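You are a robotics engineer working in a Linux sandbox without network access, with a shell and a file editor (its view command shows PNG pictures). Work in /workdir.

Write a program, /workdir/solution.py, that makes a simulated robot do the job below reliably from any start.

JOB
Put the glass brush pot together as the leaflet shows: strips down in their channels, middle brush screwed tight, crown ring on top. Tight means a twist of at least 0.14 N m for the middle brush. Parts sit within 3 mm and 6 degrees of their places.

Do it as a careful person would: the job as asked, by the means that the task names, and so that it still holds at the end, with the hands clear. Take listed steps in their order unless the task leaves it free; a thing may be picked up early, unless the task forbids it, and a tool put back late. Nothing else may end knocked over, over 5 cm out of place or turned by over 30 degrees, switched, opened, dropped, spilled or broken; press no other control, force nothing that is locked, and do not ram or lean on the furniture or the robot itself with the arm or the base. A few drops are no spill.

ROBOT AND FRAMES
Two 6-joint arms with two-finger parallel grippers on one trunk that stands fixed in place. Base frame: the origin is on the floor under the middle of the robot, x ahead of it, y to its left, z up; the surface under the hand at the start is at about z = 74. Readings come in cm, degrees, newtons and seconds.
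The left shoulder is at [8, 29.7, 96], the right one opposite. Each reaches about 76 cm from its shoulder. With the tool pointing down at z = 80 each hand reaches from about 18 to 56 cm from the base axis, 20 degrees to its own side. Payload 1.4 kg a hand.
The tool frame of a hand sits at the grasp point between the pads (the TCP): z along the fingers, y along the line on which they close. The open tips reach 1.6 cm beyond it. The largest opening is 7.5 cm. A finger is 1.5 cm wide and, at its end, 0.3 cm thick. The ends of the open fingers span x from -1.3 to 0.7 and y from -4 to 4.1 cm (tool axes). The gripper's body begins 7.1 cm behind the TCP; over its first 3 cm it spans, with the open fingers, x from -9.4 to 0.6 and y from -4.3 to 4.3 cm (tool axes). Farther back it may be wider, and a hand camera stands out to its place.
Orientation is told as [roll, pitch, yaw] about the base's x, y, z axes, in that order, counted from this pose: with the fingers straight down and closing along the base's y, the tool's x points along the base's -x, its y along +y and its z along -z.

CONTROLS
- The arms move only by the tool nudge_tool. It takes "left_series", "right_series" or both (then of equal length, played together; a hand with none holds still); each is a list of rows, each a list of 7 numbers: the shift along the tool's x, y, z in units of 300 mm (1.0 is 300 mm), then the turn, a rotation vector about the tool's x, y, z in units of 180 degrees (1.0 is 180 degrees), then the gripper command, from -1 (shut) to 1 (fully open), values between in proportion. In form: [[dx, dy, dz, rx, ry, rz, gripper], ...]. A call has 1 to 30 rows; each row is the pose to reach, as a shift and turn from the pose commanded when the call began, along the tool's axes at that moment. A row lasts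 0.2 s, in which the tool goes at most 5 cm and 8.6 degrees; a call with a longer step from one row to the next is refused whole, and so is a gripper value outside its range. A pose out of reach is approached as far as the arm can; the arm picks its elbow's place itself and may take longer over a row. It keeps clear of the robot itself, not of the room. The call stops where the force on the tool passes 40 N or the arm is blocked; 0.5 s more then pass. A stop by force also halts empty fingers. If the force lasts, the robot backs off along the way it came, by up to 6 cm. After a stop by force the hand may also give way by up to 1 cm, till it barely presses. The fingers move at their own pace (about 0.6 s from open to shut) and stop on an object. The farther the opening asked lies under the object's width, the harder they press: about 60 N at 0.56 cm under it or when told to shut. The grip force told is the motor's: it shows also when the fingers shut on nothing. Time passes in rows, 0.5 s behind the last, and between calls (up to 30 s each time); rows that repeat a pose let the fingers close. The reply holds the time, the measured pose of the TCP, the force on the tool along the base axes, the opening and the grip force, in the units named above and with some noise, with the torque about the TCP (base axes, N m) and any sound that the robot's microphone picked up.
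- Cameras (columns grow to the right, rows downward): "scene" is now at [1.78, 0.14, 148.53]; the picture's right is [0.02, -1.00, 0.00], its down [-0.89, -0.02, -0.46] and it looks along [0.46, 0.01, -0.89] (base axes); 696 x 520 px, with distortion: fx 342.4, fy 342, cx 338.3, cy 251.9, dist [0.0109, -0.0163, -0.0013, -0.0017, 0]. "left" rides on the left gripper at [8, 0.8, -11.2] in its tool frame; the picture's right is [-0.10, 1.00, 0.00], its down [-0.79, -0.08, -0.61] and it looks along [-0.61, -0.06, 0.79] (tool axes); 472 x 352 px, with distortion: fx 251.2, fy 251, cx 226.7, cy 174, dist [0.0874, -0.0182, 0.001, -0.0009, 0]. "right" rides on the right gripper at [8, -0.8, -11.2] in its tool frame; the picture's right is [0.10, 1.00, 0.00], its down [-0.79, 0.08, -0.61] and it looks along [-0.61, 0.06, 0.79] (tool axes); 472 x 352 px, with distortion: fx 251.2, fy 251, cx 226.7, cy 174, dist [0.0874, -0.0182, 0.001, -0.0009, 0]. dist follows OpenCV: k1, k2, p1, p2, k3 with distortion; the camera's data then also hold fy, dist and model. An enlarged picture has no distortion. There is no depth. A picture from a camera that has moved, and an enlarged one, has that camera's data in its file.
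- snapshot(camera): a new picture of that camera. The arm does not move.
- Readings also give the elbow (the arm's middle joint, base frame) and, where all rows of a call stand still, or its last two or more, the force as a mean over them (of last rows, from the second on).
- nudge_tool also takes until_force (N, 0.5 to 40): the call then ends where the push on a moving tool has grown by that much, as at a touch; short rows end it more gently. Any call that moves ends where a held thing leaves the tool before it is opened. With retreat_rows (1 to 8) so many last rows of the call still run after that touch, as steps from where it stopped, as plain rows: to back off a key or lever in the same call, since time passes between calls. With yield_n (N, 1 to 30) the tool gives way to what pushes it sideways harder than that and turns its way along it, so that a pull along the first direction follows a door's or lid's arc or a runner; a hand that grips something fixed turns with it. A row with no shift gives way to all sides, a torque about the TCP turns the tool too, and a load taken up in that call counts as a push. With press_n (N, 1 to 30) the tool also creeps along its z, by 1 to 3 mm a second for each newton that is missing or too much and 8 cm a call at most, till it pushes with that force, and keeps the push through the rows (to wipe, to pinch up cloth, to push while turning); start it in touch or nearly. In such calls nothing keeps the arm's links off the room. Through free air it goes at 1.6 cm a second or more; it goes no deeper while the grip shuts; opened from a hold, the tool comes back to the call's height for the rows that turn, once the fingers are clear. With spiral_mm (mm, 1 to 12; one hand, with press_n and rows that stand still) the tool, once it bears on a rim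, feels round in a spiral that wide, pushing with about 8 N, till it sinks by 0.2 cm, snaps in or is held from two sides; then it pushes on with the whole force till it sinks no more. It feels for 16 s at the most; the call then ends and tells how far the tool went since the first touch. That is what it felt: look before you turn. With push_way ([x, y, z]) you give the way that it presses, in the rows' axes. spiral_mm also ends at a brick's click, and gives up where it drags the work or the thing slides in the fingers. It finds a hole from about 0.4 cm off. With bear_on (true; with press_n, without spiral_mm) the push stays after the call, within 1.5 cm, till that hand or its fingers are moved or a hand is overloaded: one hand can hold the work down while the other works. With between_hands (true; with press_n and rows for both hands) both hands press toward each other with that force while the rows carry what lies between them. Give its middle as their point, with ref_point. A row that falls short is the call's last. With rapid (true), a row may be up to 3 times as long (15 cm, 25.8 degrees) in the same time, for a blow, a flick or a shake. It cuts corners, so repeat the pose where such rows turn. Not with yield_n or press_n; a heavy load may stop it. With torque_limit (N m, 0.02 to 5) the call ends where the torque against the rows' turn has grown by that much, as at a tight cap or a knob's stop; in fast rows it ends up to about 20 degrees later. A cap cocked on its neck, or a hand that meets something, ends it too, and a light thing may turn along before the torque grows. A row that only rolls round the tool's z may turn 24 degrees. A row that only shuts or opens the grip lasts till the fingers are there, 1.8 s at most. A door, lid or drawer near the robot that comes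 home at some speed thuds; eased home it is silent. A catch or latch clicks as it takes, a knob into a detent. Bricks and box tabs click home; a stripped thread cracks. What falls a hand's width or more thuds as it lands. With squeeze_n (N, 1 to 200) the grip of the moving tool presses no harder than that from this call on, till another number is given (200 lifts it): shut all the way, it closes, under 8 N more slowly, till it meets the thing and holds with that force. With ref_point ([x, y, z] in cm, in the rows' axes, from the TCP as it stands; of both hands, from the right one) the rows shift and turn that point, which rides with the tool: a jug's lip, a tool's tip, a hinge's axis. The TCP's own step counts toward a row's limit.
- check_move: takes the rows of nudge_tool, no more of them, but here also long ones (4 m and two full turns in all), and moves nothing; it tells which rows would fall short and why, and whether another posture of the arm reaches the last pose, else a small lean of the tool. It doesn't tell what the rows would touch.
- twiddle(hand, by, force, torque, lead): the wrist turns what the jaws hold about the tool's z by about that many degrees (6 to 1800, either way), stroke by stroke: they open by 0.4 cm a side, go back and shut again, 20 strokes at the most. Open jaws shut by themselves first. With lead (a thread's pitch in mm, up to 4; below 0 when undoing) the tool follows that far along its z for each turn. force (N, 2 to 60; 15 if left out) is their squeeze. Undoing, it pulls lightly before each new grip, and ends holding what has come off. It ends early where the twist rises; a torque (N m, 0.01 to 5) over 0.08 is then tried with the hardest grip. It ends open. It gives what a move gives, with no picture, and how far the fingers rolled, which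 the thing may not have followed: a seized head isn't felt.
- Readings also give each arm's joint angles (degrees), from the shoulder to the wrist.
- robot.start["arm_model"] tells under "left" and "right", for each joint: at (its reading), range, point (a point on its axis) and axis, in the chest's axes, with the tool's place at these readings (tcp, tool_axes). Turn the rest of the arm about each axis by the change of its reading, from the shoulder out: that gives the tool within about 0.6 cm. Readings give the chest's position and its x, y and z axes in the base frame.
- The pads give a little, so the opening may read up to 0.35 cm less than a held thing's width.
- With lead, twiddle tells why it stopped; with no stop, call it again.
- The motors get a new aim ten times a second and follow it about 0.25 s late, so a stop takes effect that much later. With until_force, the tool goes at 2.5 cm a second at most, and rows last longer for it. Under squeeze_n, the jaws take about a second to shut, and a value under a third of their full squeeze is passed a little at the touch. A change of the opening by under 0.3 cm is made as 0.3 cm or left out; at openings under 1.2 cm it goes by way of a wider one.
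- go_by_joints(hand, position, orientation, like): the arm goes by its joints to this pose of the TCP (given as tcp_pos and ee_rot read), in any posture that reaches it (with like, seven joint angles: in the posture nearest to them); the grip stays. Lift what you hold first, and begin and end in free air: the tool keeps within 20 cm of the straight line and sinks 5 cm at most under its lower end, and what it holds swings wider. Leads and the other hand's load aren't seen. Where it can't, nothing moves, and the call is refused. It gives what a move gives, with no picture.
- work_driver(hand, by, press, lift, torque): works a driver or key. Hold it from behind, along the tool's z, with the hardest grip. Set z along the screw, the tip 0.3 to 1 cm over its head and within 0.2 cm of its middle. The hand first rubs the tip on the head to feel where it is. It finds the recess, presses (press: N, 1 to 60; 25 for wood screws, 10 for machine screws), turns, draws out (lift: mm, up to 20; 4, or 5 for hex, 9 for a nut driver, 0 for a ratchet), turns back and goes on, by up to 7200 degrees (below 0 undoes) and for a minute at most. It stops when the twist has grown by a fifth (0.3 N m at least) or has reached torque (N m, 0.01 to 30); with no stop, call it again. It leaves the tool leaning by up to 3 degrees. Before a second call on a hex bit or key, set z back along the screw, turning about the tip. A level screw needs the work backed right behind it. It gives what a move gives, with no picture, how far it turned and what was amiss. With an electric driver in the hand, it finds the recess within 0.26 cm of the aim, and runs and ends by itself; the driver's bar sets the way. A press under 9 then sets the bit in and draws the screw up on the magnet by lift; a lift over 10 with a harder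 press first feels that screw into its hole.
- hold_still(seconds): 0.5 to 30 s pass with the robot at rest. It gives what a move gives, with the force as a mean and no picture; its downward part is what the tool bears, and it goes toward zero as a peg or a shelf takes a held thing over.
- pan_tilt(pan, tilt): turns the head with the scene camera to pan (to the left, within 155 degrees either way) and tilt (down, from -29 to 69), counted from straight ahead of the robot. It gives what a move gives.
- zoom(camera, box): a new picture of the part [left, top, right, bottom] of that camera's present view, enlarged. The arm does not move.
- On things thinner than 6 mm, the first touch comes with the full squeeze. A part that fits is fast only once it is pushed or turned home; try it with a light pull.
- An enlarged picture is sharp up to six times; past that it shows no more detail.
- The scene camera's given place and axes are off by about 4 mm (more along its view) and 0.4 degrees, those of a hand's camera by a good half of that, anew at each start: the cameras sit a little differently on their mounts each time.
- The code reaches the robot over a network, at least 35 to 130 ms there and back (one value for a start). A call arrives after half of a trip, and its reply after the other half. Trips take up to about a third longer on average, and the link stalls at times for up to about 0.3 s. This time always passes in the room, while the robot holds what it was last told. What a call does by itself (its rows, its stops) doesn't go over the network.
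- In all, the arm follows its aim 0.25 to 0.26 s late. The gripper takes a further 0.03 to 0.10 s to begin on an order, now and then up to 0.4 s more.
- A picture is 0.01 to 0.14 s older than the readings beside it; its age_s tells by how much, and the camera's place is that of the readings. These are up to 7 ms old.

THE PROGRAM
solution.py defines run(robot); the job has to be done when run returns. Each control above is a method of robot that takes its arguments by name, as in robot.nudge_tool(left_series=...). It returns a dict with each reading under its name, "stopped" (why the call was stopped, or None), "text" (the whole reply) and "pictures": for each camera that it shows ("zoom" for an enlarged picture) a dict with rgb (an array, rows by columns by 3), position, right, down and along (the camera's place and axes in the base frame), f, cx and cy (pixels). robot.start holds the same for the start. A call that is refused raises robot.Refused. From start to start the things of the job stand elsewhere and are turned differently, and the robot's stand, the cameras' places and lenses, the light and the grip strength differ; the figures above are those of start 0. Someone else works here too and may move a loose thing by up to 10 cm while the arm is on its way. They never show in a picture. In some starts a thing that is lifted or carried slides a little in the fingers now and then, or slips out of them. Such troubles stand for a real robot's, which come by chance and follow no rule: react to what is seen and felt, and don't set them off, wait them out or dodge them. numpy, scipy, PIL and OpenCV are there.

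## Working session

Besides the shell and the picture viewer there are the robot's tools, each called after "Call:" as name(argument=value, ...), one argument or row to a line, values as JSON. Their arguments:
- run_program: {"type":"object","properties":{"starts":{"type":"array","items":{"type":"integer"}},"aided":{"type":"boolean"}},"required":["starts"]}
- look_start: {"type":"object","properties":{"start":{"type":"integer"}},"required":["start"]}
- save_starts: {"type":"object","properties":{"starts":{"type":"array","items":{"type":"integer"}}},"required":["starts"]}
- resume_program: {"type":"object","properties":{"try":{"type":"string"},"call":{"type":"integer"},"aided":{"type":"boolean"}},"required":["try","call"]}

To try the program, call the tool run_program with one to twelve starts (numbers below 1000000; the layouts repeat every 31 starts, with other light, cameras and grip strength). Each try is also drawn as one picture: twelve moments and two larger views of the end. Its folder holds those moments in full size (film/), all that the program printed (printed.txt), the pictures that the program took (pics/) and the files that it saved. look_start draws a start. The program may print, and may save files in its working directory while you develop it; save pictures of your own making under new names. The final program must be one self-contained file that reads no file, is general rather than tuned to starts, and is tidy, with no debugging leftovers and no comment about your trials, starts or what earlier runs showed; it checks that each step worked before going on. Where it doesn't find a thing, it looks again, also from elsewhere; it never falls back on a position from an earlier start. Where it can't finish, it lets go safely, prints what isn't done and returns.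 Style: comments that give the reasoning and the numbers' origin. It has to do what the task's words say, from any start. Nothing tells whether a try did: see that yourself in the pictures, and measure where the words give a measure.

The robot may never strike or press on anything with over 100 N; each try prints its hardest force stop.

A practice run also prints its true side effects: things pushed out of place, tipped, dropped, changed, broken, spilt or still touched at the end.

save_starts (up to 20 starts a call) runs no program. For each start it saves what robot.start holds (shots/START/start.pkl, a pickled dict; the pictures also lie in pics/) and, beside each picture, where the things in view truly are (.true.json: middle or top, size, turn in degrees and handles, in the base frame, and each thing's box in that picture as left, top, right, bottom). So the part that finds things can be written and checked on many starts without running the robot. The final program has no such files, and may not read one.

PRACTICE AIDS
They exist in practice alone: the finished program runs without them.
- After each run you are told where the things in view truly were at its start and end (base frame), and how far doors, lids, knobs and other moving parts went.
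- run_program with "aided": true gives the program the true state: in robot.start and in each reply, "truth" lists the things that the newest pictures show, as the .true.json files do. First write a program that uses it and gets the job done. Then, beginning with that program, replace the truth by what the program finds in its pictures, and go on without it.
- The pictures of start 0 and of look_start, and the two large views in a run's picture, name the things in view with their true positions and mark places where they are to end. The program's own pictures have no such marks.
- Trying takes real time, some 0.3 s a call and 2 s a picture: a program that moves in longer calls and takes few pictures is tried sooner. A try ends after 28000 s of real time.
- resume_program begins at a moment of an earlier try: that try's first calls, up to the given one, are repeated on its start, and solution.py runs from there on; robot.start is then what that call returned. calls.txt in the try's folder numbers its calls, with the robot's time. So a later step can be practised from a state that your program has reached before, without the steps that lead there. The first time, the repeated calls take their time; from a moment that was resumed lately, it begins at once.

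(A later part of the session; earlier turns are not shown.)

Call:
run_program(
  starts=[43,40,49,51,32,34,35,36,39,42,44,48],
  aided=true,
)

```text
start 43: the program ran to its end; ended at 743 s after 542 calls; force stops 0; side effects: none; picture: runs/021_start43/film.png
truly, at the start (base frame, cm): brush pot middle [59.8, -6.8, 82.1], turned 55.0 degrees; brush strip middle [38.0, 29.5, 75.1], turned -177.0 degrees; brush strip middle [56.1, 28.7, 75.5], turned -27.0 degrees; brush strip middle [59.8, 14.2, 76.5], turned 17.0 degrees; brush strip middle [43.6, 21.3, 75.5], turned -18.0 degrees; brush strip middle [71.9, 37.0, 75.6], turned -22.0 degrees; brush strip middle [38.2, 9.8, 75.1], turned 14.0 degrees; crown ring middle [57.7, -41.5, 75.9], turned -40.0 degrees; middle brush middle [36.8, -38.0, 76.5], turned 168.0 degrees; ring tray middle [55.2, -43.6, 76.7], turned -93.0 degrees; strip tray middle [54.6, 23.4, 76.2], turned -89.0 degrees
truly, at the end (base frame, cm): brush pot middle [59.8, -6.8, 82.1], turned 55.0 degrees; brush strip middle [60.2, -1.2, 82.3], turned -5.0 degrees; brush strip middle [64.4, -10.0, 82.3], turned -125.0 degrees; brush strip middle [54.8, -9.2, 82.3], turned 115.0 degrees; brush strip middle [64.9, -4.4, 82.3], turned -65.0 degrees; brush strip middle [59.4, -12.4, 82.3], turned 175.0 degrees; brush strip middle [55.3, -3.6, 82.3], turned 55.0 degrees; crown ring middle [59.8, -6.8, 87.7], turned 48.0 degrees; middle brush middle [59.8, -6.8, 83.5], turned 115.0 degrees; ring tray middle [55.2, -43.6, 76.7], turned -93.0 degrees
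The brush pot is put together.

start 40: the program ran to its end; ended at 1106 s after 751 calls; force stops 0; side effects: none; picture: runs/021_start40/film.png
truly, at the start (base frame, cm): brush pot middle [49.3, -6.0, 82.1], turned 160.0 degrees; brush strip middle [66.9, 29.8, 75.9], turned 14.0 degrees; brush strip middle [56.9, 23.0, 75.5], turned -180.0 degrees; brush strip middle [47.1, 39.1, 75.1], turned -57.0 degrees; brush strip middle [38.5, 24.9, 75.9], turned -41.0 degrees; brush strip middle [71.2, 12.0, 76.3], turned 50.0 degrees; brush strip middle [45.4, 18.4, 75.5], turned 144.0 degrees; crown ring middle [58.6, -45.7, 75.9], turned -96.0 degrees; middle brush middle [38.9, -24.9, 76.5], turned 118.0 degrees
truly, at the end (base frame, cm): brush pot middle [58.0, -9.8, 82.1], turned 157.0 degrees; brush strip middle [63.6, -9.0, 82.3], turned -83.0 degrees; brush strip middle [60.2, -4.6, 82.3], turned -23.0 degrees; brush strip middle [54.7, -5.3, 82.3], turned 37.0 degrees; brush strip middle [55.9, -15.0, 82.3], turned 157.0 degrees; brush strip middle [61.5, -14.2, 82.3], turned -143.0 degrees; brush strip middle [52.5, -10.4, 82.3], turned 97.0 degrees; crown ring middle [58.1, -9.9, 87.7], turned -24.0 degrees; middle brush middle [58.0, -9.8, 83.5], turned 101.0 degrees
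Setback: the pot has been moved.
Setback: the right arm is held back.
Setback: the strip slipped out of the left hand.
The brush pot is put together.

start 49: the program ran to its end; ended at 568 s after 401 calls; force stops 0; side effects: pot brush is still touched; picture: runs/021_start49/film.png
truly, at the start (base frame, cm): brush pot middle [57.1, -11.0, 82.1], turned -164.0 degrees; brush strip middle [67.4, 26.8, 75.5], turned -5.0 degrees; brush strip middle [44.2, 24.9, 75.5], turned -14.0 degrees; brush strip middle [37.4, 21.7, 75.1], turned 173.0 degrees; brush strip middle [43.1, 8.2, 75.6], turned -87.0 degrees; brush strip middle [55.6, 19.1, 75.5], turned 168.0 degrees; brush strip middle [65.9, 3.4, 75.1], turned -26.0 degrees; crown ring middle [52.3, -51.7, 75.9], turned -90.0 degrees; middle brush middle [48.1, -34.4, 76.5], turned 94.0 degrees; strip tray middle [55.5, 23.4, 76.2], turned -90.0 degrees
truly, at the end (base frame, cm): brush pot middle [57.1, -11.0, 82.1], turned -164.0 degrees; brush strip middle [51.7, -9.5, 82.3], turned 76.0 degrees; brush strip middle [55.6, -5.6, 82.3], turned 16.0 degrees; brush strip middle [61.0, -7.0, 82.3], turned -44.0 degrees; brush strip middle [53.2, -14.9, 82.3], turned 136.0 degrees; brush strip middle [58.6, -16.3, 82.3], turned -164.0 degrees; brush strip middle [62.5, -12.3, 82.3], turned -104.0 degrees; crown ring middle [52.3, -51.7, 75.9], turned -90.0 degrees; middle brush middle [35.9, -32.8, 95.8], turned 87.0 degrees; ring tray middle [53.9, -48.3, 76.7], turned -86.0 degrees
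Setback: there is no place to lay the middle brush down.
Setback: there is no place to lay the middle brush down.
Setback: there is no place to lay the middle brush down.
Setback: there is no place to lay the middle brush down.
Setback: there is no place to lay the middle brush down.
Setback: there is no place to lay the middle brush down.
Setback: there is no place to lay the middle brush down.
Setback: there is no place to lay the middle brush down.
Setback: there is no place to lay the middle brush down.
Setback: there is no place to lay the middle brush down.
Not done: middle brush on its post; middle brush tight; crown ring on top.

start 51: the program ran to its end; ended at 745 s after 492 calls; force stops 0; side effects: none; picture: runs/021_start51/film.png
truly, at the start (base frame, cm): brush pot middle [50.0, -12.1, 82.1], turned -20.0 degrees; brush strip middle [50.2, 2.3, 75.7], turned 26.0 degrees; brush strip middle [60.0, 33.4, 75.9], turned 127.0 degrees; brush strip middle [51.9, 25.1, 76.1], turned 2.0 degrees; brush strip middle [58.3, 17.9, 75.5], turned 170.0 degrees; brush strip middle [40.4, 13.5, 76.1], turned -164.0 degrees; brush strip middle [40.0, 25.0, 77.0], turned 38.0 degrees; crown ring middle [59.6, -42.1, 75.9], turned 180.0 degrees; middle brush middle [30.5, -33.6, 76.5], turned -15.0 degrees; strip tray middle [48.2, 19.4, 76.2], turned -95.0 degrees
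truly, at the end (base frame, cm): brush pot middle [50.0, -12.1, 82.1], turned -20.0 degrees; brush strip middle [55.5, -11.2, 82.3], turned -80.0 degrees; brush strip middle [48.1, -17.4, 82.3], turned 160.0 degrees; brush strip middle [52.0, -6.9, 82.3], turned -20.0 degrees; brush strip middle [53.6, -16.5, 82.3], turned -140.0 degrees; brush strip middle [46.4, -7.8, 82.3], turned 40.0 degrees; brush strip middle [44.5, -13.1, 82.3], turned 100.0 degrees; crown ring middle [50.0, -12.2, 87.7], turned -81.0 degrees; middle brush middle [50.0, -12.1, 83.5], turned 103.0 degrees
The brush pot is put together.

start 32: the program ran to its end; ended at 886 s after 577 calls; force stops 1, the hardest at 41 N; side effects: none; picture: runs/021_start32/film.png
truly, at the start (base frame, cm): brush pot middle [52.2, -15.3, 82.1], turned -172.0 degrees; brush strip middle [53.1, 14.0, 75.5], turned 161.0 degrees; brush strip middle [44.5, 22.0, 77.0], turned 82.0 degrees; brush strip middle [58.9, -2.0, 75.8], turned -130.0 degrees; brush strip middle [33.1, 16.0, 75.1], turned 169.0 degrees; brush strip middle [58.6, 26.9, 75.7], turned 80.0 degrees; brush strip middle [46.6, 0.4, 75.7], turned -88.0 degrees; crown ring middle [53.6, -44.6, 75.9], turned -89.0 degrees; middle brush middle [31.7, -37.8, 76.6], turned 150.0 degrees; ring tray middle [49.6, -43.1, 76.7], turned -89.0 degrees
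truly, at the end (base frame, cm): brush pot middle [53.8, -14.2, 82.1], turned -171.0 degrees; brush strip middle [48.6, -12.3, 82.3], turned 69.0 degrees; brush strip middle [53.0, -8.7, 82.3], turned 9.0 degrees; brush strip middle [54.7, -19.8, 82.3], turned -171.0 degrees; brush strip middle [58.1, -10.6, 82.3], turned -51.0 degrees; brush strip middle [59.1, -16.2, 82.3], turned -111.0 degrees; brush strip middle [49.5, -17.8, 82.3], turned 129.0 degrees; crown ring middle [53.8, -14.2, 87.7], turned 6.0 degrees; middle brush middle [53.8, -14.2, 83.5], turned -175.0 degrees; ring tray middle [49.6, -43.1, 76.7], turned -89.0 degrees
Setback: the strip isn't where it was.
Setback: the right arm is held back.
Setback: no free way for the right arm.
The brush pot is put together.

start 34: the program ran to its end; ended at 816 s after 539 calls; force stops 0; side effects: none; picture: runs/021_start34/film.png
truly, at the start (base frame, cm): brush pot middle [47.1, 0.8, 82.1], turned 101.0 degrees; brush strip middle [31.5, 50.7, 75.1], turned -179.0 degrees; brush strip middle [60.8, 24.5, 76.2], turned 64.0 degrees; brush strip middle [49.3, 27.7, 75.9], turned -72.0 degrees; brush strip middle [48.0, 15.0, 75.7], turned -4.0 degrees; brush strip middle [36.3, 32.6, 75.5], turned 20.0 degrees; brush strip middle [46.1, 32.9, 75.5], turned -46.0 degrees; crown ring middle [50.8, -26.9, 75.9], turned -88.0 degrees; middle brush middle [26.4, -26.7, 76.5], turned 170.0 degrees; strip tray middle [45.6, 31.9, 76.2], turned -82.0 degrees; ring tray middle [46.7, -25.5, 76.7], turned -88.0 degrees
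truly, at the end (base frame, cm): brush pot middle [47.1, 0.8, 82.1], turned 101.0 degrees; brush strip middle [49.0, 6.1, 82.3], turned -19.0 degrees; brush strip middle [41.6, -0.3, 82.3], turned 101.0 degrees; brush strip middle [50.8, -3.4, 82.3], turned -139.0 degrees; brush strip middle [43.5, 5.0, 82.3], turned 41.0 degrees; brush strip middle [52.6, 1.8, 82.3], turned -79.0 degrees; brush strip middle [45.3, -4.6, 82.3], turned 161.0 degrees; crown ring middle [47.2, 0.8, 87.7], turned -11.0 degrees; middle brush middle [47.1, 0.8, 83.5], turned 179.0 degrees; strip tray middle [45.6, 31.8, 76.2], turned -82.0 degrees
Setback: the strip isn't where it was.
The brush pot is put together.

start 35: the program ran to its end; ended at 888 s after 558 calls; force stops 0; side effects: none; picture: runs/021_start35/film.png
truly, at the start (base frame, cm): brush pot middle [39.5, -0.6, 82.1], turned 86.0 degrees; brush strip middle [49.0, 32.9, 80.6], turned 6.0 degrees; brush strip middle [26.9, 23.3, 76.7], turned 115.0 degrees; brush strip middle [45.1, 20.2, 75.7], turned 63.0 degrees; brush strip middle [20.6, 32.1, 75.1], turned 144.0 degrees; brush strip middle [34.9, 26.5, 76.0], turned -25.0 degrees; brush strip middle [35.7, 38.6, 76.1], turned 98.0 degrees; crown ring middle [39.9, -33.0, 75.9], turned -92.0 degrees; middle brush middle [42.7, -14.8, 76.5], turned -89.0 degrees; ring tray middle [35.9, -31.4, 76.7], turned -92.0 degrees; strip tray middle [40.1, 36.0, 76.2], turned -84.0 degrees
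truly, at the end (base frame, cm): brush pot middle [39.5, -0.6, 82.1], turned 86.0 degrees; brush strip middle [45.0, -1.0, 82.3], turned -94.0 degrees; brush strip middle [37.0, 4.5, 82.3], turned 26.0 degrees; brush strip middle [36.3, -5.2, 82.3], turned 146.0 degrees; brush strip middle [42.6, 4.0, 82.3], turned -34.0 degrees; brush strip middle [42.0, -5.6, 82.3], turned -154.0 degrees; brush strip middle [33.9, -0.2, 82.3], turned 87.0 degrees; crown ring middle [39.5, -0.7, 87.7], turned 2.0 degrees; middle brush middle [39.5, -0.6, 83.5], turned -2.0 degrees; strip tray middle [40.1, 36.0, 76.2], turned -84.0 degrees; ring tray middle [35.9, -31.4, 76.7], turned -92.0 degrees
The brush pot is put together.

start 36: the program ran to its end; ended at 774 s after 531 calls; force stops 0; side effects: none; picture: runs/021_start36/film.png
truly, at the start (base frame, cm): brush pot middle [44.5, -0.5, 82.1], turned -1.0 degrees; brush strip middle [42.0, 33.3, 76.1], turned 133.0 degrees; brush strip middle [49.8, 44.0, 75.1], turned -127.0 degrees; brush strip middle [52.1, 32.2, 76.1], turned 120.0 degrees; brush strip middle [62.1, 25.4, 75.8], turned -11.0 degrees; brush strip middle [38.1, 22.6, 76.1], turned 153.0 degrees; brush strip middle [52.7, 23.8, 75.5], turned -25.0 degrees; crown ring middle [51.0, -45.3, 75.9], turned 66.0 degrees; middle brush middle [31.1, -28.3, 76.5], turned -39.0 degrees; strip tray middle [48.7, 25.8, 76.2], turned -107.0 degrees
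truly, at the end (base frame, cm): brush pot middle [44.5, -0.5, 82.1], turned -1.0 degrees; brush strip middle [39.7, 2.4, 82.3], turned 59.0 degrees; brush strip middle [39.6, -3.2, 82.3], turned 119.0 degrees; brush strip middle [44.4, -6.1, 82.3], turned 179.0 degrees; brush strip middle [49.3, -3.4, 82.3], turned -121.0 degrees; brush strip middle [44.6, 5.1, 82.3], turned -1.0 degrees; brush strip middle [49.4, 2.2, 82.3], turned -61.0 degrees; crown ring middle [44.5, -0.6, 87.7], turned 11.0 degrees; middle brush middle [44.5, -0.5, 83.5], turned 127.0 degrees; ring tray middle [51.3, -43.2, 76.7], turned -95.0 degrees
The brush pot is put together.

start 39: the program ran to its end; ended at 921 s after 567 calls; force stops 0; side effects: none; picture: runs/021_start39/film.png
truly, at the start (base frame, cm): brush pot middle [45.5, -13.2, 82.1], turned -55.0 degrees; brush strip middle [27.9, 31.0, 75.7], turned -133.0 degrees; brush strip middle [42.7, 29.6, 76.0], turned 125.0 degrees; brush strip middle [51.3, 26.0, 76.1], turned -91.0 degrees; brush strip middle [33.3, 30.5, 75.7], turned -108.0 degrees; brush strip middle [49.1, 1.3, 75.1], turned -78.0 degrees; brush strip middle [34.7, 12.6, 75.5], turned -10.0 degrees; crown ring middle [46.8, -45.0, 75.9], turned -160.0 degrees; middle brush middle [32.7, -25.6, 76.5], turned 104.0 degrees; strip tray middle [43.4, 15.8, 76.2], turned -85.0 degrees; ring tray middle [42.5, -43.9, 76.7], turned -74.0 degrees
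truly, at the end (base frame, cm): brush pot middle [45.5, -13.2, 82.1], turned -55.0 degrees; brush strip middle [40.4, -10.9, 82.3], turned 65.0 degrees; brush strip middle [40.9, -16.4, 82.3], turned 125.0 degrees; brush strip middle [46.0, -18.8, 82.3], turned -175.0 degrees; brush strip middle [50.6, -15.5, 82.3], turned -115.0 degrees; brush strip middle [45.1, -7.6, 82.3], turned 5.0 degrees; brush strip middle [50.1, -10.0, 82.3], turned -55.0 degrees; crown ring middle [45.5, -13.2, 87.7], turned -170.0 degrees; middle brush middle [45.5, -13.2, 83.5], turned -155.0 degrees; ring tray middle [42.4, -43.9, 76.7], turned -74.0 degrees
Setback: the middle brush isn't where the hand should hold it.
The brush pot is put together.

start 42: the program ran to its end; ended at 924 s after 565 calls; force stops 0; side effects: none; picture: runs/021_start42/film.png
truly, at the start (base frame, cm): brush pot middle [52.0, -6.1, 82.1], turned -4.0 degrees; brush strip middle [53.5, 9.8, 75.1], turned -99.0 degrees; brush strip middle [32.9, 23.8, 75.9], turned 171.0 degrees; brush strip middle [56.1, 24.4, 76.1], turned 0.0 degrees; brush strip middle [53.4, 24.3, 75.5], turned -5.0 degrees; brush strip middle [25.7, 7.6, 75.1], turned -150.0 degrees; brush strip middle [33.5, 43.9, 75.1], turned 173.0 degrees; crown ring middle [41.9, -42.3, 75.9], turned 143.0 degrees; middle brush middle [40.5, -24.2, 76.5], turned -88.0 degrees; strip tray middle [43.5, 24.0, 76.2], turned -90.0 degrees; ring tray middle [43.5, -39.0, 76.7], turned -90.0 degrees
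truly, at the end (base frame, cm): brush pot middle [52.0, -6.1, 82.1], turned -4.0 degrees; brush strip middle [47.0, -8.6, 82.3], turned 116.0 degrees; brush strip middle [57.0, -3.7, 82.3], turned -64.0 degrees; brush strip middle [47.4, -2.9, 82.3], turned 56.0 degrees; brush strip middle [56.7, -9.2, 82.3], turned -124.0 degrees; brush strip middle [51.6, -11.7, 82.3], turned 176.0 degrees; brush strip middle [52.4, -0.5, 82.3], turned -4.0 degrees; crown ring middle [52.0, -6.2, 87.7], turned -21.0 degrees; middle brush middle [52.0, -6.1, 83.5], turned -13.0 degrees; ring tray middle [43.5, -39.0, 76.7], turned -90.0 degrees
The brush pot is put together.

start 44: the program ran to its end; ended at 950 s after 662 calls; force stops 0; side effects: none; picture: runs/021_start44/film.png
truly, at the start (base frame, cm): brush pot middle [45.6, -14.4, 82.1], turned 6.0 degrees; brush strip middle [57.1, 15.7, 75.1], turned 13.0 degrees; brush strip middle [22.3, 11.3, 76.4], turned -128.0 degrees; brush strip middle [54.4, 11.9, 75.5], turned -173.0 degrees; brush strip middle [43.9, 3.3, 75.9], turned -82.0 degrees; brush strip middle [22.4, 23.1, 75.1], turned 174.0 degrees; brush strip middle [38.7, 19.4, 75.5], turned -26.0 degrees; crown ring middle [42.9, -55.7, 75.9], turned -79.0 degrees; middle brush middle [38.9, -33.9, 76.5], turned 99.0 degrees; strip tray middle [38.5, 14.0, 76.2], turned -90.0 degrees; brush pot leaflet middle [67.3, -18.6, 87.3], turned -91.0 degrees
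truly, at the end (base frame, cm): brush pot middle [45.6, -14.4, 82.1], turned 6.0 degrees; brush strip middle [46.2, -20.0, 82.3], turned -174.0 degrees; brush strip middle [50.8, -16.7, 82.3], turned -114.0 degrees; brush strip middle [41.1, -17.7, 82.3], turned 126.0 degrees; brush strip middle [45.0, -8.9, 82.3], turned 6.0 degrees; brush strip middle [50.1, -11.1, 82.3], turned -54.0 degrees; brush strip middle [40.5, -12.2, 82.3], turned 67.0 degrees; crown ring middle [45.7, -14.5, 87.7], turned -33.0 degrees; middle brush middle [45.6, -14.4, 83.5], turned 148.0 degrees; ring tray middle [37.6, -53.4, 76.7], turned -89.0 degrees
Setback: the strip isn't where it was.
Setback: the strip isn't where it was.
Setback: the strip isn't where it was.
Setback: the strip isn't where it was.
Setback: the fingers closed to 0.0 cm on something 2.4 cm wide.
Setback: the strip isn't where it was.
Setback: the strip isn't where it was.
Setback: the strip isn't where it was.
Setback: the strip isn't where it was.
Setback: the strip isn't where it was.
Setback: the strip isn't where it was.
The brush pot is put together.

start 48: the program ran to its end; ended at 776 s after 522 calls; force stops 0; side effects: none; picture: runs/021_start48/film.png
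truly, at the start (base frame, cm): brush pot middle [50.7, -14.7, 82.1], turned -171.0 degrees; brush strip middle [52.1, -0.2, 75.7], turned -177.0 degrees; brush strip middle [44.5, 3.3, 75.6], turned -144.0 degrees; brush strip middle [53.0, 14.5, 75.5], turned -29.0 degrees; brush strip middle [41.5, 14.9, 77.0], turned 52.0 degrees; brush strip middle [50.0, 22.1, 75.5], turned -103.0 degrees; brush strip middle [30.3, 8.8, 75.1], turned 136.0 degrees; crown ring middle [56.9, -49.0, 75.9], turned -94.0 degrees; middle brush middle [52.3, -29.8, 76.5], turned -91.0 degrees; strip tray middle [51.6, 18.2, 76.2], turned -103.0 degrees
truly, at the end (base frame, cm): brush pot middle [50.7, -14.7, 82.1], turned -171.0 degrees; brush strip middle [49.8, -9.2, 82.3], turned 9.0 degrees; brush strip middle [51.6, -20.2, 82.3], turned -171.0 degrees; brush strip middle [56.0, -16.6, 82.3], turned -111.0 degrees; brush strip middle [45.4, -12.8, 82.3], turned 69.0 degrees; brush strip middle [46.4, -18.3, 82.3], turned 129.0 degrees; brush strip middle [55.0, -11.1, 82.3], turned -51.0 degrees; crown ring middle [50.7, -14.7, 87.7], turned -76.0 degrees; middle brush middle [50.7, -14.7, 83.5], turned 76.0 degrees; ring tray middle [53.0, -47.2, 76.7], turned -94.0 degrees
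Setback: the way is out of reach.
The brush pot is put together.
```

```bash
cd /workdir && for s in 43 40 49 51 32 34 35 36 39 42 44 48; do echo "== $s"; grep -E "TAKE.*(RING|BRUSH)|VARIANT|LAY|MISSED|PRINT S" runs/021_start$s/trace.txt | awk '/BRUSH/{f=1} f' | cut -c1-130 | uniq -f4 | head -12; done
```

```text
== 43
[387 t496 r1512 c105] TAKE  right BRUSH [ 36.81 -38.86  76.66] w5.0 z9.4 lean75 open 7.40 q [  6.  24.  49. -87. -21.  71.]
[505 t698 r1929 c118] TAKE  right RING [ 57.76 -42.27  75.84] w2.9 z-0.9 lean30 open 5.30 q [ -7.  52. -13. -39. -28. -97.]
== 40
[580 t766 r2071 c143] TAKE  left BRUSH [ 39.28 -25.02  76.58] w5.0 z9.5 lean75 open 5.80 q [-69.  69. -32. -75.  21. -82.]
[696 t989 r2504 c159] TAKE  right RING [ 58.92 -45.84  75.9 ] w3.0 z-1.0 lean50 open 5.40 q [ -5.  63. -23. -76. -34. -39.]
[702 t1001 r2520 c159] VARIANT ring laid down
[702 t1001 r2520 c159] LAY DOWN
[715 t1051 r2715 c261] TAKE  right RING [ 37.85 -11.07  75.6 ] w3.0 z-1.0 lean50 open 5.40 q [  25.   22.   64. -125.   39.   36.]
== 49
[377 t545 r1518 c111] TAKE  right BRUSH [ 47.82 -34.99  76.54] w3.0 z13.9 lean105 open 5.40 q [  8.  55. -13. -58. -33.   7.]
[383 t558 r1535 c111] LAY DOWN
[383 t558 r1535 c112] PRINT Setback: there is no place to lay the middle brush down.
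[386 t560 r1544 c112] LAY DOWN
[386 t560 r1544 c112] PRINT Setback: there is no place to lay the middle brush down.
[389 t562 r1554 c113] LAY DOWN
[389 t562 r1554 c113] PRINT Setback: there is no place to lay the middle brush down.
[391 t562 r1559 c114] LAY DOWN
[391 t562 r1559 c114] PRINT Setback: there is no place to lay the middle brush down.
[393 t562 r1564 c114] LAY DOWN
[393 t562 r1564 c114] PRINT Setback: there is no place to lay the middle brush down.
[395 t562 r1570 c115] LAY DOWN
== 51
[352 t510 r1588 c153] TAKE  right BRUSH [ 30.13 -33.31  76.53] w3.0 z13.9 lean60 open 5.40 q [-45.  42.  23. -38.  22. -58.]
[457 t701 r1980 c167] TAKE  right RING [ 59.47 -41.84  76.01] w3.0 z-1.0 lean50 open 5.40 q [ -1.  59. -14. -86. -27. -27.]
== 32
[432 t610 r1680 c131] TAKE  right BRUSH [ 31.3  -38.27  76.82] w5.0 z9.4 lean75 open 7.40 q [  8.  26.  45. -73. -25.  45.]
[543 t813 r2114 c151] TAKE  right RING [ 53.46 -44.97  76.06] w3.0 z-1.0 lean50 open 5.40 q [ -9.  41.  18. -83. -45. -61.]
[550 t826 r2131 c151] VARIANT ring laid down
[550 t826 r2131 c151] LAY DOWN
[550 t826 r2242 c255] PRINT Setback: no free way for the right arm.
== 34
[391 t554 r1720 c124] TAKE  right BRUSH [ 26.89 -26.93  76.66] w5.0 z9.4 lean60 open 7.40 q [ 45.  34.  44. -60. -31.  23.]
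[509 t777 r2151 c140] TAKE  right RING [ 51.47 -26.84  75.97] w2.9 z-0.9 lean30 open 5.30 q [ 13.  51. -10. -59. -23. -56.]
== 35
[382 t548 r1552 c141] TAKE  left BRUSH [ 42.99 -15.5   76.55] w3.0 z13.9 lean60 open 5.40 q [ -69.   68.  -33.  -38.   29. -114.]
[496 t756 r1971 c160] TAKE  right RING [ 40.33 -33.97  76.11] w3.0 z-1.0 lean50 open 5.40 q [ -14.   20.   63. -112.   42.   47.]
[503 t773 r1995 c160] VARIANT ring laid down
[503 t773 r1995 c160] LAY DOWN
[515 t818 r2154 c234] TAKE  right RING [ 44.77 -32.63  76.43] w3.0 z-1.0 lean50 open 5.40 q [ 13.  49.  -1. -52. -49. -85.]
== 36
[378 t517 r1553 c107] TAKE  right BRUSH [ 31.11 -28.59  76.54] w5.0 z9.4 lean60 open 7.40 q [ -33.   31.   49.  -62.   33. -100.]
[494 t722 r1967 c124] TAKE  right RING [ 51.31 -45.79  76.32] w3.0 z-1.0 lean50 open 5.40 q [-28.  38.  23. -81.  47.  61.]
== 39
[354 t504 r1567 c107] TAKE  right BRUSH [ 33.01 -25.68  76.53] w5.0 z9.6 lean75 open 7.40 q [ -1.  18.  49. -75.  18.  15.]
[361 t517 r1588 c108] LAY DOWN
[373 t557 r1697 c135] TAKE  right BRUSH [ 29.79 -19.81  76.7 ] w5.0 z9.4 lean60 open 7.40 q [ 53.  38.  33. -56. -35.  40.]
[402 t606 r1829 c152] PRINT Setback: the middle brush isn't where the hand should hold it.
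[511 t806 r2262 c171] TAKE  right RING [ 47.41 -45.39  76.04] w2.9 z-0.9 lean20 open 5.30 q [-16.  38.  12. -45. -20. -94.]
[518 t824 r2285 c171] VARIANT ring laid down
[518 t824 r2285 c171] LAY DOWN
[530 t870 r2435 c236] TAKE  right RING [ 41.93 -41.7   75.94] w2.9 z-0.9 lean20 open 5.30 q [-28.  33.  22. -72.   5.  18.]
== 42
[397 t575 r1744 c130] TAKE  left BRUSH [ 40.43 -24.13  76.54] w3.0 z13.9 lean75 open 5.40 q [ -67.   62.  -23.  -68.    3. -105.]
[511 t801 r2238 c168] TAKE  right RING [ 41.81 -42.42  76.06] w3.0 z-1.0 lean50 open 5.40 q [ -3.  47.   5. -60. -49. -82.]
[517 t818 r2261 c169] VARIANT ring laid down
[517 t818 r2261 c169] LAY DOWN
[531 t881 r2486 c272] TAKE  left RING [31.43  0.16 75.65] w3.0 z-1.0 lean50 open 5.40 q [ -31.   33.   40. -116.  -32.  -24.]
== 44
[514 t702 r2160 c179] TAKE  right BRUSH [ 39.74 -33.74  76.53] w3.0 z13.9 lean75 open 5.40 q [  2.  61. -25. -23. -14.   5.]
[627 t898 r2561 c199] TAKE  right RING [ 43.95 -55.9   76.11] w3.0 z-1.0 lean50 open 5.40 q [-20.  51.  -3. -71. -47. -60.]
== 48
[371 t520 r1597 c115] TAKE  right BRUSH [ 52.64 -29.57  76.56] w3.0 z14.1 lean45 open 5.40 q [ -12.   32.   48. -125.   26.  -16.]
[489 t731 r2022 c131] TAKE  right RING [ 57.26 -48.97  76.11] w3.0 z-1.0 lean50 open 5.40 q [ -8.  56.  -8. -90. -30. -32.]
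```

```bash
cd /workdir && grep -n -B14 -A12 "passed its limit" runs/021_start32/trace.txt | cut -c1-210; echo; grep -E "TAKE|located|PRINT|recog|SWEEP|SEATS" runs/021_start44/trace.txt | awk '/SEATS/{n++} n>=5' | cut -c1-190 | head -70
```

```text
103-[207 t267 r945 c61]   pot now [ 0.   -0.02  0.  ] [-0.  0.  0.] share 0.91 tried 309.00
104-[208 t267 r951 c64] SEATS strip [2, 4, 5] 1.00/30/-0.15 0.97/33/-0.00 0.00/0/0.00 1.00/32/0.04 0.00/0/0.00 0.00/0/0.00
105-[212 t278 r970 c68] TAKE ROUGH roll -8 left STRIP [58.72 26.4  75.7 ] w0.6 z0.2 lean135 open 3.00 q [  10.   46.   21. -106.  -40.   11.]
106-[214 t280 r975 c68]   recog STRIP [0.1  0.2  0.06] [-0.3 -0.4 -0.7] share 0.74 [60.] like 10.47 sd [0.02 0.14 0.29]
107-[216 t283 r978 c68]   reach left 2 calls, off [-0.05 -0.1  -0.24] 0.30 F [-3.1 -1.2  0.6] misses [0.45]
108-[219 t286 r982 c68]   reach left 3 calls, off [0.06 0.07 0.05] 0.25 F [ 0.  -0.5 -2.1] misses [0.2, 0.24]
109-[220 t288 r985 c68]   gap 0.32
110-[223 t294 r999 c69] TAKE  right STRIP [52.69 11.05 87.27] w1.3 z12.2 lean75 open 3.70 q [ 33.  43. -10. -74.  -3. -91.]
111-[226 t297 r1010 c70]   recog STRIP [-0.68 -0.31 -0.1 ] [ 6.6 -2.2 -4.9] share 0.23 [ 7. 32.] like -1.81 sd [0.08 0.47 0.51]
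112-[226 t297 r1010 c70] PRINT Setback: the strip isn't where it was.
113-[230 t306 r1026 c70]   pot now [-0.   -0.02  0.  ] [-0.  0.  0.] share 0.91 tried 309.00
114-[231 t306 r1030 c72] SEATS strip [2, 4, 5] 1.00/30/-0.15 0.97/33/-0.00 0.00/0/0.00 1.00/32/0.04 0.00/0/0.00 0.00/0/0.00
115-[233 t314 r1045 c73] TAKE  right STRIP [37.88 -9.47 89.5 ] w1.3 z12.2 lean75 open 3.70 q [  7.   6.  41. -76.  23. -76.]
116-[236 t316 r1053 c73]   recog STRIP [ 0.29 -1.07 -1.72] [52.1 -4.4 -3.5] share 0.85 [38. 13.] like 4.52 sd [0.1  0.45 0.27]
117:[237 t320 r1060 c73]    ! nudge_tool stopped in row 12 (right hand): the force on the tool passed its limit at 41 N (the readings are from after the stop); the commanded pose is now the measured one 
118-[237 t320 r1060 c73]   reach right 1 calls, off [-3.64 -3.52  9.4 ] 12.21 F [-0.2 -1.4  0.1] misses []
119-[237 t320 r1060 c73] PRINT Setback: the right arm is held back.
120-[244 t332 r1086 c74]   pot now [ 0.34 -0.16  0.  ] [ 0.  -0.  -1.2] share 0.07 tried 302.00
121-[247 t332 r1094 c76] SEATS strip [2, 4, 5] 1.00/30/-0.13 1.00/34/0.01 0.00/0/0.00 0.94/30/-0.01 0.00/0/0.00 0.00/0/0.00
122-[248 t341 r1109 c78] TAKE  right STRIP [54.62  3.87 98.68] w1.3 z12.2 lean75 open 3.70 q [ 15.  45. -23. -66.  39. -84.]
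123-[251 t344 r1118 c79]   recog STRIP [-0.37  1.16  0.4 ] [8.7 1.  0.3] share 0.85 [65. 68.] like 14.63 sd [0.02 0.28 0.09]
124-[252 t346 r1122 c79]   reach right 1 calls, off [ 0.13 -0.14 -0.04] 0.37 F [-7.7  0.1 -1. ] misses []
125-[253 t348 r1124 c79]   reach right 1 calls, off [-0.   -0.01  0.17] 0.55 F [-4.8 -1.6 -0.2] misses []
126-[254 t349 r1127 c79]   gap 1.19
127-[257 t355 r1138 c79] LINE UP right [ 60.05 -17.02  75.8 ] q [ -2.  39. -16. -72.  67.  33.]
128-[260 t361 r1150 c80]   pot now [ 0.01  0.01 -0.  ] [ 0. -0.  0.] share 0.77 tried 311.00
129-[263 t366 r1162 c82] cal left 6 before [ 0.18 -0.01 -0.04] [ 0.2 -0.2 -0.1] after [ 0.07 -0.01 -0.02] [ 0.2 -0.1 -0.1]

[282 t372 r1436 c82] SEATS strip [1, 3] 1.00/30/-0.11 0.00/0/0.00 0.91/32/-0.02 0.00/0/0.00 0.97/30/-0.10 0.88/29/-0.08
[283 t372 r1439 c83] TAKE  left STRIP [44.6   3.42 75.67] w1.3 z12.3 lean90 open 3.70 q [-31.  41.  12. -69. -18.  46.]
[285 t377 r1444 c83]   recog STRIP [ 0.05 -0.12 -0.23] [0.3 0.1 1. ] share 0.93 [126.] like 13.11 sd [0.02 0.09 0.07]
[291 t388 r1462 c84] TAKE  right STRIP [35.33 26.43 93.52] w2.4 z3.1 lean135 open 4.80 q [  49.   54.    8. -155.   70.   94.]
[295 t393 r1476 c84]   recog STRIP [ 0.25 -0.02 -0.16] [-0.8 -0.8 -1.1] share 0.90 [29. 54.] like 10.24 sd [0.16 0.03 0.04]
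[304 t408 r1503 c85] TAKE  left STRIP [54.75 14.94 92.83] w2.4 z12.2 lean75 open 4.80 q [   9.   47.   19. -137.  -67.  103.]
[307 t411 r1511 c86]   recog STRIP [-0.17  0.13  0.22] [0.3 0.5 1.1] share 0.94 [71. 99.] like 19.33 sd [0.1  0.02 0.03]
[321 t434 r1569 c91]   recog STRIP [0.   0.06 0.03] [ 0.8 -0.1  0.3] share 0.93 [76. 28.] like 5.31 sd [0.01 0.03 0.02]
[324 t437 r1576 c92]   recog STRIP [ 0.01 -0.01  0.04] [-0.1  0.   0.1] share 0.91 [79. 39.] like 6.06 sd [0.01 0.03 0.02]
[332 t443 r1592 c92]   recog STRIP [-0.01  0.02 -0.04] [-0.5 -0.2 -0.2] share 0.89 [57. 34.] like 5.03 sd [0.02 0.06 0.02]
[339 t454 r1616 c94] SEATS strip [3] 1.00/30/-0.11 0.91/31/-0.09 0.91/32/-0.02 0.00/0/0.00 0.97/30/-0.11 0.88/29/-0.08
[341 t458 r1621 c94] TAKE  left STRIP [55.48 12.29 75.58] w2.4 z12.0 lean120 open 3.20 q [-20.  62. -27. -53. -30. -55.]
[343 t461 r1626 c95]   recog STRIP [0. 0. 0.] [0. 0. 0.] share 0.00 [0.] like 4.90 sd [0.49 0.49 0.36]
[343 t461 r1626 c95] PRINT Setback: the strip isn't where it was.
[346 t464 r1636 c97] SEATS strip [3] 0.97/29/-0.11 0.94/32/-0.09 0.91/32/-0.02 0.00/0/0.00 0.97/30/-0.11 0.85/28/-0.08
[350 t470 r1652 c101] located STRIP [55.29 12.37 75.36] z [ 0.21 -0.97 -0.11] x [0.93 0.16 0.33] share 0.34 like 20.43
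[352 t475 r1661 c104] located STRIP [55.46 12.26 75.32] z [ 0.13 -0.99  0.02] x [-0.03  0.02  1.  ] share 0.71 like 14.65
[352 t475 r1661 c104] TAKE  left STRIP [55.45 12.24 75.65] w2.4 z12.0 lean120 open 3.20 q [-20.  61. -25. -55. -29. -55.]
[354 t479 r1669 c104]   recog STRIP [0. 0. 0.] [0. 0. 0.] share 0.00 [0.] like 4.99 sd [0.49 0.49 0.36]
[354 t479 r1669 c104] PRINT Setback: the strip isn't where it was.
[357 t482 r1679 c106] SEATS strip [3] 0.97/29/-0.11 0.94/32/-0.09 0.91/32/-0.02 0.00/0/0.00 0.97/30/-0.11 0.88/29/-0.08
[361 t488 r1696 c109] located STRIP [55.47 12.26 75.36] z [ 0.12 -0.99  0.02] x [-0.01  0.02  1.  ] share 0.73 like 15.50
[361 t488 r1696 c109] TAKE  left STRIP [55.46 12.27 75.62] w2.4 z12.0 lean120 open 3.20 q [-20.  62. -27. -54. -30. -55.]
[363 t492 r1702 c109]   recog STRIP [0. 0. 0.] [0. 0. 0.] share 0.00 [0.] like 4.87 sd [0.49 0.49 0.36]
[363 t492 r1702 c109] PRINT Setback: the strip isn't where it was.
[366 t495 r1712 c111] SEATS strip [3] 1.00/30/-0.11 0.94/32/-0.09 0.94/33/-0.02 0.00/0/0.00 0.97/30/-0.11 0.85/28/-0.08
[371 t503 r1732 c115] located STRIP [55.45 12.29 75.32] z [ 0.12 -0.99  0.03] x [-0.    0.03  1.  ] share 0.80 like 14.06
[371 t503 r1732 c115] TAKE  left STRIP [55.39 12.39 75.61] w2.4 z12.0 lean120 open 3.20 q [-20.  61. -26. -54. -31. -55.]
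[373 t507 r1739 c115]   recog STRIP [0. 0. 0.] [0. 0. 0.] share 0.00 [0.] like 4.97 sd [0.49 0.49 0.36]
[373 t507 r1739 c115] PRINT Setback: the strip isn't where it was.
[376 t510 r1748 c117] SEATS strip [3] 1.00/30/-0.11 0.94/32/-0.08 0.91/32/-0.02 0.00/0/0.00 0.97/30/-0.11 0.88/29/-0.08
[381 t518 r1769 c121] located STRIP [55.46 12.3  75.32] z [ 0.12 -0.99  0.04] x [0.   0.04 1.  ] share 0.85 like 13.75
[381 t518 r1769 c121] TAKE  left STRIP [55.42 12.26 75.64] w2.4 z12.1 lean105 open 3.20 q [-24.  71. -49. -34. -17. -54.]
[383 t522 r1775 c121]   recog STRIP [ 0.02 -0.25  0.15] [0.7 2.1 1.2] share 1.00 [16.] like 6.32 sd [0.49 0.35 0.17]
[393 t532 r1790 c122] PRINT Setback: the fingers closed to 0.0 cm on something 2.4 cm wide.
[398 t538 r1805 c124] SEATS strip [3] 1.00/30/-0.11 0.94/32/-0.09 0.91/32/-0.02 0.00/0/0.00 0.97/30/-0.10 0.88/29/-0.08
[403 t545 r1820 c127] located STRIP [56.03 12.85 75.32] z [ 0.17 -0.99  0.03] x [-0.02  0.02  1.  ] share 0.88 like 16.73
[403 t545 r1821 c127] TAKE  left STRIP [56.07 12.7  75.6 ] w2.4 z12.0 lean120 open 4.80 q [-19.  62. -27. -55. -29. -53.]
[405 t549 r1825 c128]   recog STRIP [0. 0. 0.] [0. 0. 0.] share 0.00 [0.] like 4.88 sd [0.49 0.49 0.36]
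[405 t549 r1825 c128] PRINT Setback: the strip isn't where it was.
[408 t552 r1834 c130] SEATS strip [3] 1.00/30/-0.11 0.94/32/-0.09 0.91/32/-0.02 0.00/0/0.00 0.97/30/-0.11 0.88/29/-0.08
[413 t560 r1849 c133] located STRIP [55.99 12.83 75.4 ] z [ 0.16 -0.99  0.03] x [-0.    0.03  1.  ] share 0.94 like 14.44
[413 t560 r1849 c133] TAKE  left STRIP [56.04 12.85 75.6 ] w2.4 z12.0 lean120 open 4.80 q [-19.  62. -28. -53. -30. -53.]
[415 t564 r1855 c134]   recog STRIP [0. 0. 0.] [0. 0. 0.] share 0.00 [0.] like 4.47 sd [0.49 0.49 0.36]
[415 t564 r1855 c134] PRINT Setback: the strip isn't where it was.
[418 t567 r1864 c136] SEATS strip [3] 1.00/30/-0.11 0.94/32/-0.09 0.91/32/-0.02 0.00/0/0.00 1.00/31/-0.11 0.88/29/-0.08
[422 t574 r1880 c141] located STRIP [56.04 12.85 75.31] z [ 0.17 -0.99  0.03] x [-0.02  0.02  1.  ] share 0.85 like 16.22
[422 t574 r1880 c141] TAKE  left STRIP [56.07 12.65 75.6 ] w2.4 z12.0 lean120 open 4.80 q [-19.  62. -28. -54. -29. -53.]
[424 t579 r1887 c141]   recog STRIP [0. 0. 0.] [0. 0. 0.] share 0.00 [0.] like 4.90 sd [0.49 0.49 0.36]
[424 t579 r1887 c141] PRINT Setback: the strip isn't where it was.
[427 t582 r1896 c144] SEATS strip [3] 1.00/30/-0.10 0.94/32/-0.09 0.91/32/-0.02 0.00/0/0.00 0.97/30/-0.11 0.88/29/-0.08
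[432 t590 r1909 c147] located STRIP [55.76 12.82 75.69] z [ 0.17 -0.98  0.02] x [-0.01  0.01  1.  ] share 0.80 like 16.65
[432 t590 r1909 c148] TAKE  left STRIP [55.99 12.87 75.65] w2.4 z12.0 lean120 open 4.80 q [-19.  62. -28. -54. -29. -53.]
[434 t594 r1915 c148]   recog STRIP [0. 0. 0.] [0. 0. 0.] share 0.00 [0.] like 4.89 sd [0.49 0.49 0.36]
[434 t594 r1915 c148] PRINT Setback: the strip isn't where it was.
[437 t597 r1923 c150] SEATS strip [3] 0.97/29/-0.11 0.91/31/-0.09 0.91/32/-0.02 0.00/0/0.00 0.97/30/-0.11 0.88/29/-0.08
[442 t604 r1937 c153] located STRIP [56.07 12.86 75.25] z [ 0.17 -0.99  0.02] x [-0.01  0.02  1.  ] share 0.87 like 16.93
[442 t604 r1937 c153] TAKE  left STRIP [56.17 12.92 75.6 ] w2.4 z12.0 lean120 open 4.80 q [-19.  62. -28. -54. -29. -53.]
[444 t608 r1941 c153]   recog STRIP [0. 0. 0.] [0. 0. 0.] share 0.00 [0.] like 1.05 sd [0.49 0.49 0.36]
[444 t608 r1941 c153] PRINT Setback: the strip isn't where it was.
[447 t611 r1950 c156] SEATS strip [3] 1.00/30/-0.11 0.94/32/-0.08 0.94/33/-0.02 0.00/0/0.00 0.97/30/-0.11 0.88/29/-0.08
[451 t618 r1964 c159] located STRIP [56.04 12.83 75.33] z [ 0.17 -0.99  0.02] x [-0.01  0.02  1.  ] share 0.88 like 16.15
[451 t618 r1964 c159] TAKE  left STRIP [56.13 12.72 75.6 ] w2.4 z12.0 lean120 open 4.80 q [-19.  63. -29. -54. -29. -53.]
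[453 t621 r1969 c160]   recog STRIP [0. 0. 0.] [0. 0. 0.] share 0.00 [0.] like 4.28 sd [0.49 0.49 0.36]
[453 t621 r1969 c160] PRINT Setback: the strip isn't where it was.
[456 t625 r1978 c161] SEATS strip [3] 1.00/30/-0.11 0.94/32/-0.09 0.94/33/-0.02 0.00/0/0.00 0.97/30/-0.11 0.85/28/-0.08
[461 t632 r1994 c165] located STRIP [55.98 12.85 75.39] z [ 0.16 -0.99  0.04] x [-0.    0.04  1.  ] share 0.93 like 15.02
[461 t632 r1994 c165] TAKE  left STRIP [55.98 12.89 75.62] w2.4 z8.8 lean105 open 3.80 q [-20.  67. -39. -39. -17. -55.]
[463 t635 r1999 c165]   recog STRIP [-0.03  0.09 -0.13] [ 0.1 -0.2  0.1] share 1.00 [22.] like 9.77 sd [0.18 0.02 0.23]
[472 t650 r2026 c166] TAKE  right STRIP [33.27 -0.16 87.6 ] w2.4 z12.2 lean30 open 4.80 q [ 25.   5.  37. -76.  55.  46.]
```

```bash
cd /workdir && cat dev/v_rec.py; ./py dev/v_rec.py 021_start44:343 021_start44:383 021_start44:463 021_start32:226; sed -n '/^\[383/,/^\[393/p' runs/021_start44/trace.txt | cut -c1-200; grep -B8 -A6 "way is out" runs/021_start48/trace.txt | cut -c1-200;  grep -B8 -A3 -E "held back|slipped" runs/021_start40/trace.txt | cut -c1-200
```

```text
"""usage: v_rec.py run:n ... -> view/a.png ; shows recognise pictures at call n"""
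from dev.lib import *
rows=[]
for a in sys.argv[1:]:
    r,n=a.split(':');e=[e for e in log(r) if e['kind'] in('recognise','locate') and e['n']==int(n)][-1]
    ims=[cv2.resize(draw(unpack(p),[(globals()[e['part']],s)] if s is not None else [],2),(600,448),interpolation=cv2.INTER_AREA) for p,s in zip(e['pictures'],e['seen'] if e['seen'] is not None else [None]*3)]
    rows.append(ims)
w=max(map(len,rows))
cv2.imwrite('view/a.png',np.vstack([np.hstack(r+[r[0]*0]*(w-len(r))) for r in rows])[...,::-1])
[383 t522 r1775 c121]   recog STRIP [ 0.02 -0.25  0.15] [0.7 2.1 1.2] share 1.00 [16.] like 6.32 sd [0.49 0.35 0.17]
[385 t525 r1778 c122]   reach left 2 calls, off [-0.09  0.07 -0.32] 0.59 F [ 4.7 -0.7 -0.8] misses [0.52]
[392 t531 r1789 c122]   reach left 7 calls, off [ 0.17 -0.08  0.46] 0.58 F [-1.4  0.8  5.6] misses [0.68, 0.64, 0.6, 0.59, 0.53, 0.48]
[393 t532 r1790 c122] PRINT Setback: the fingers closed to 0.0 cm on something 2.4 cm wide.
[201 t265 r1018 c65] TAKE  left STRIP [44.77  3.63 75.75] w3.1 z2.9 lean90 open 5.50 q [-44.  53. -10. -49.  24. -12.]
[203 t269 r1024 c65]   recog STRIP [0.11 0.04 0.03] [ 1.  -0.1 -5.3] share 0.95 [122.] like 19.85 sd [0.02 0.41 0.11]
[204 t271 r1026 c65]   reach left 1 calls, off [ 0.13 -0.15 -0.16] 0.50 F [ 3.3 -5.  -0.3] misses []
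[205 t273 r1028 c65]   reach left 1 calls, off [ 0.06 -0.03 -0.06] 0.23 F [-1.6  0.5  1.1] misses []
[206 t274 r1031 c65]   gap 2.93
[208 t279 r1041 c66] TAKE  right STRIP [38.41 29.72 87.01] w2.4 z12.2 lean45 open 4.80 q [  49.   70.   -2. -157.   62.  107.]
[213 t286 r1056 c67]   recog STRIP [0.01 0.19 0.25] [27.3  0.4 -1.9] share 0.55 [33. 34.] like 5.79 sd [0.18 0.08 0.04]
[213 t286 r1056 c67]   reach right 0 calls, off [-1.12 -5.44  6.07] 27.17 F [-0.7 -1.2  3.6] misses []
[213 t286 r1056 c67] PRINT Setback: the way is out of reach.
[220 t300 r1085 c68]   pot now [ 0.01  0.01 -0.  ] [-0.   0.   0.1] share 0.88 tried 318.00
[221 t300 r1090 c70] SEATS strip [3, 4, 5] 1.00/30/-0.13 0.97/33/-0.02 0.86/30/0.01 0.00/0/0.00 0.00/0/0.00 0.00/0/0.00
[222 t307 r1102 c70] TAKE  right STRIP [34.79 -6.43 86.75] w1.3 z12.2 lean45 open 3.70 q [  10.   -1.   62.  -94.   30. -101.]
[225 t309 r1110 c71]   recog STRIP [ 0.13  0.54 -0.17] [ 2.3 -0.3  0.1] share 0.97 [86. 61.] like 7.82 sd [0.02 0.23 0.06]
[226 t312 r1115 c71]   reach right 1 calls, off [ 0.12 -0.05 -0.03] 0.33 F [-0.6 -1.1  1.9] misses []
[228 t314 r1120 c71]   reach right 2 calls, off [-0.07  0.02 -0.05] 0.24 F [-4.3 -2.4  0.3] misses [0.2]
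[344 t458 r1342 c90] TAKE ROUGH roll -15 left STRIP [57.6  22.66 75.18] w1.6 z12.3 lean90 open 3.95 q [ -8.  58. -21. -43.   3. -78.]
[346 t464 r1350 c91]   recog STRIP [-0.12 -0.03  0.42] [ 0.6 -0.5 -0.4] share 0.99 [132.] like 16.49 sd [0.02 0.09 0.07]
[348 t467 r1354 c91]   reach left 2 calls, off [-0.1   0.05 -0.36] 0.45 F [ 5.8 -2.1 -1.7] misses [0.38]
[350 t469 r1357 c91]   reach left 2 calls, off [0.01 0.06 0.01] 0.24 F [-10.3  -0.5   2.5] misses [0.57]
[351 t472 r1361 c91]   gap 1.24
[355 t479 r1375 c92] TAKE  right STRIP [37.55 -2.59 88.61] w2.4 z3.1 lean135 open 4.80 q [ 10.  50.   8. -31.  70. -82.]
[358 t482 r1385 c92]   recog STRIP [-0.41  4.56  0.69] [16.8  0.9  1.3] share 0.97 [63. 69.] like 10.79 sd [0.16 0.06 0.03]
[359 t484 r1390 c92]   reach right 1 calls, off [-1.61 -2.9   1.58] 10.97 F [-3.6 -0.2  1.7] misses []
[359 t484 r1390 c92] PRINT Setback: the right arm is held back.
[364 t493 r1409 c92]   pot now [-0.02 -0.    0.  ] [ 0. -0. -0.] share 0.80 tried 310.00
[365 t493 r1414 c94] SEATS strip [0, 1] 0.00/0/0.00 0.00/0/0.00 0.94/29/0.02 0.94/29/-0.04 0.97/37/-0.01 0.97/30/-0.08
[366 t501 r1427 c95] TAKE  right STRIP [32.55 -8.79 89.38] w2.4 z3.1 lean60 open 4.80 q [  12.   25.   30.  -39.   45. -106.]
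--
[453 t608 r1683 c112]   released at 2.50
[456 t614 r1690 c112]   pot now [-0.02 -0.    0.  ] [-0. -0.  0.] share 0.76 tried 284.00
[457 t614 r1694 c114] SEATS strip [0] 0.00/0/0.00 0.97/34/-0.02 0.94/29/0.02 0.94/29/-0.04 0.97/37/-0.00 0.97/30/-0.07
[460 t620 r1701 c115] TAKE ROUGH roll 30 left STRIP [67.44 29.7  75.57] w1.0 z0.4 lean90 open 3.41 q [ 10.  65. -25. -77.  -4.  80.]
[462 t623 r1705 c115]   recog STRIP [ 0.06 -0.3  -0.32] [-1.  -0.3  0.2] share 1.00 [44.] like 7.27 sd [0.19 0.32 0.17]
[463 t625 r1707 c115]   reach left 1 calls, off [-0.08  0.09 -0.03] 0.53 F [-2.1  0.   1.6] misses []
[466 t628 r1711 c115]   reach left 3 calls, off [-0.01 -0.02  0.03] 0.37 F [-1.8  0.   0.4] misses [0.24, 0.19]
[467 t632 r1715 c115]   gap 0.28
[469 t634 r1721 c115] PRINT Setback: the strip slipped out of the left hand.
[473 t639 r1737 c116]   pot now [-0.02 -0.    0.  ] [-0. -0.  0.] share 0.77 tried 285.00
[474 t639 r1740 c118] SEATS strip [0] 0.00/0/0.00 0.97/34/-0.02 0.94/29/0.02 0.94/29/-0.04 0.97/37/0.00 0.97/30/-0.07
[478 t646 r1754 c120] located STRIP [68.71 27.3  75.93] z [ 0.83 -0.54  0.11] x [-0.52 -0.84 -0.17] share 0.82 like 19.81
```

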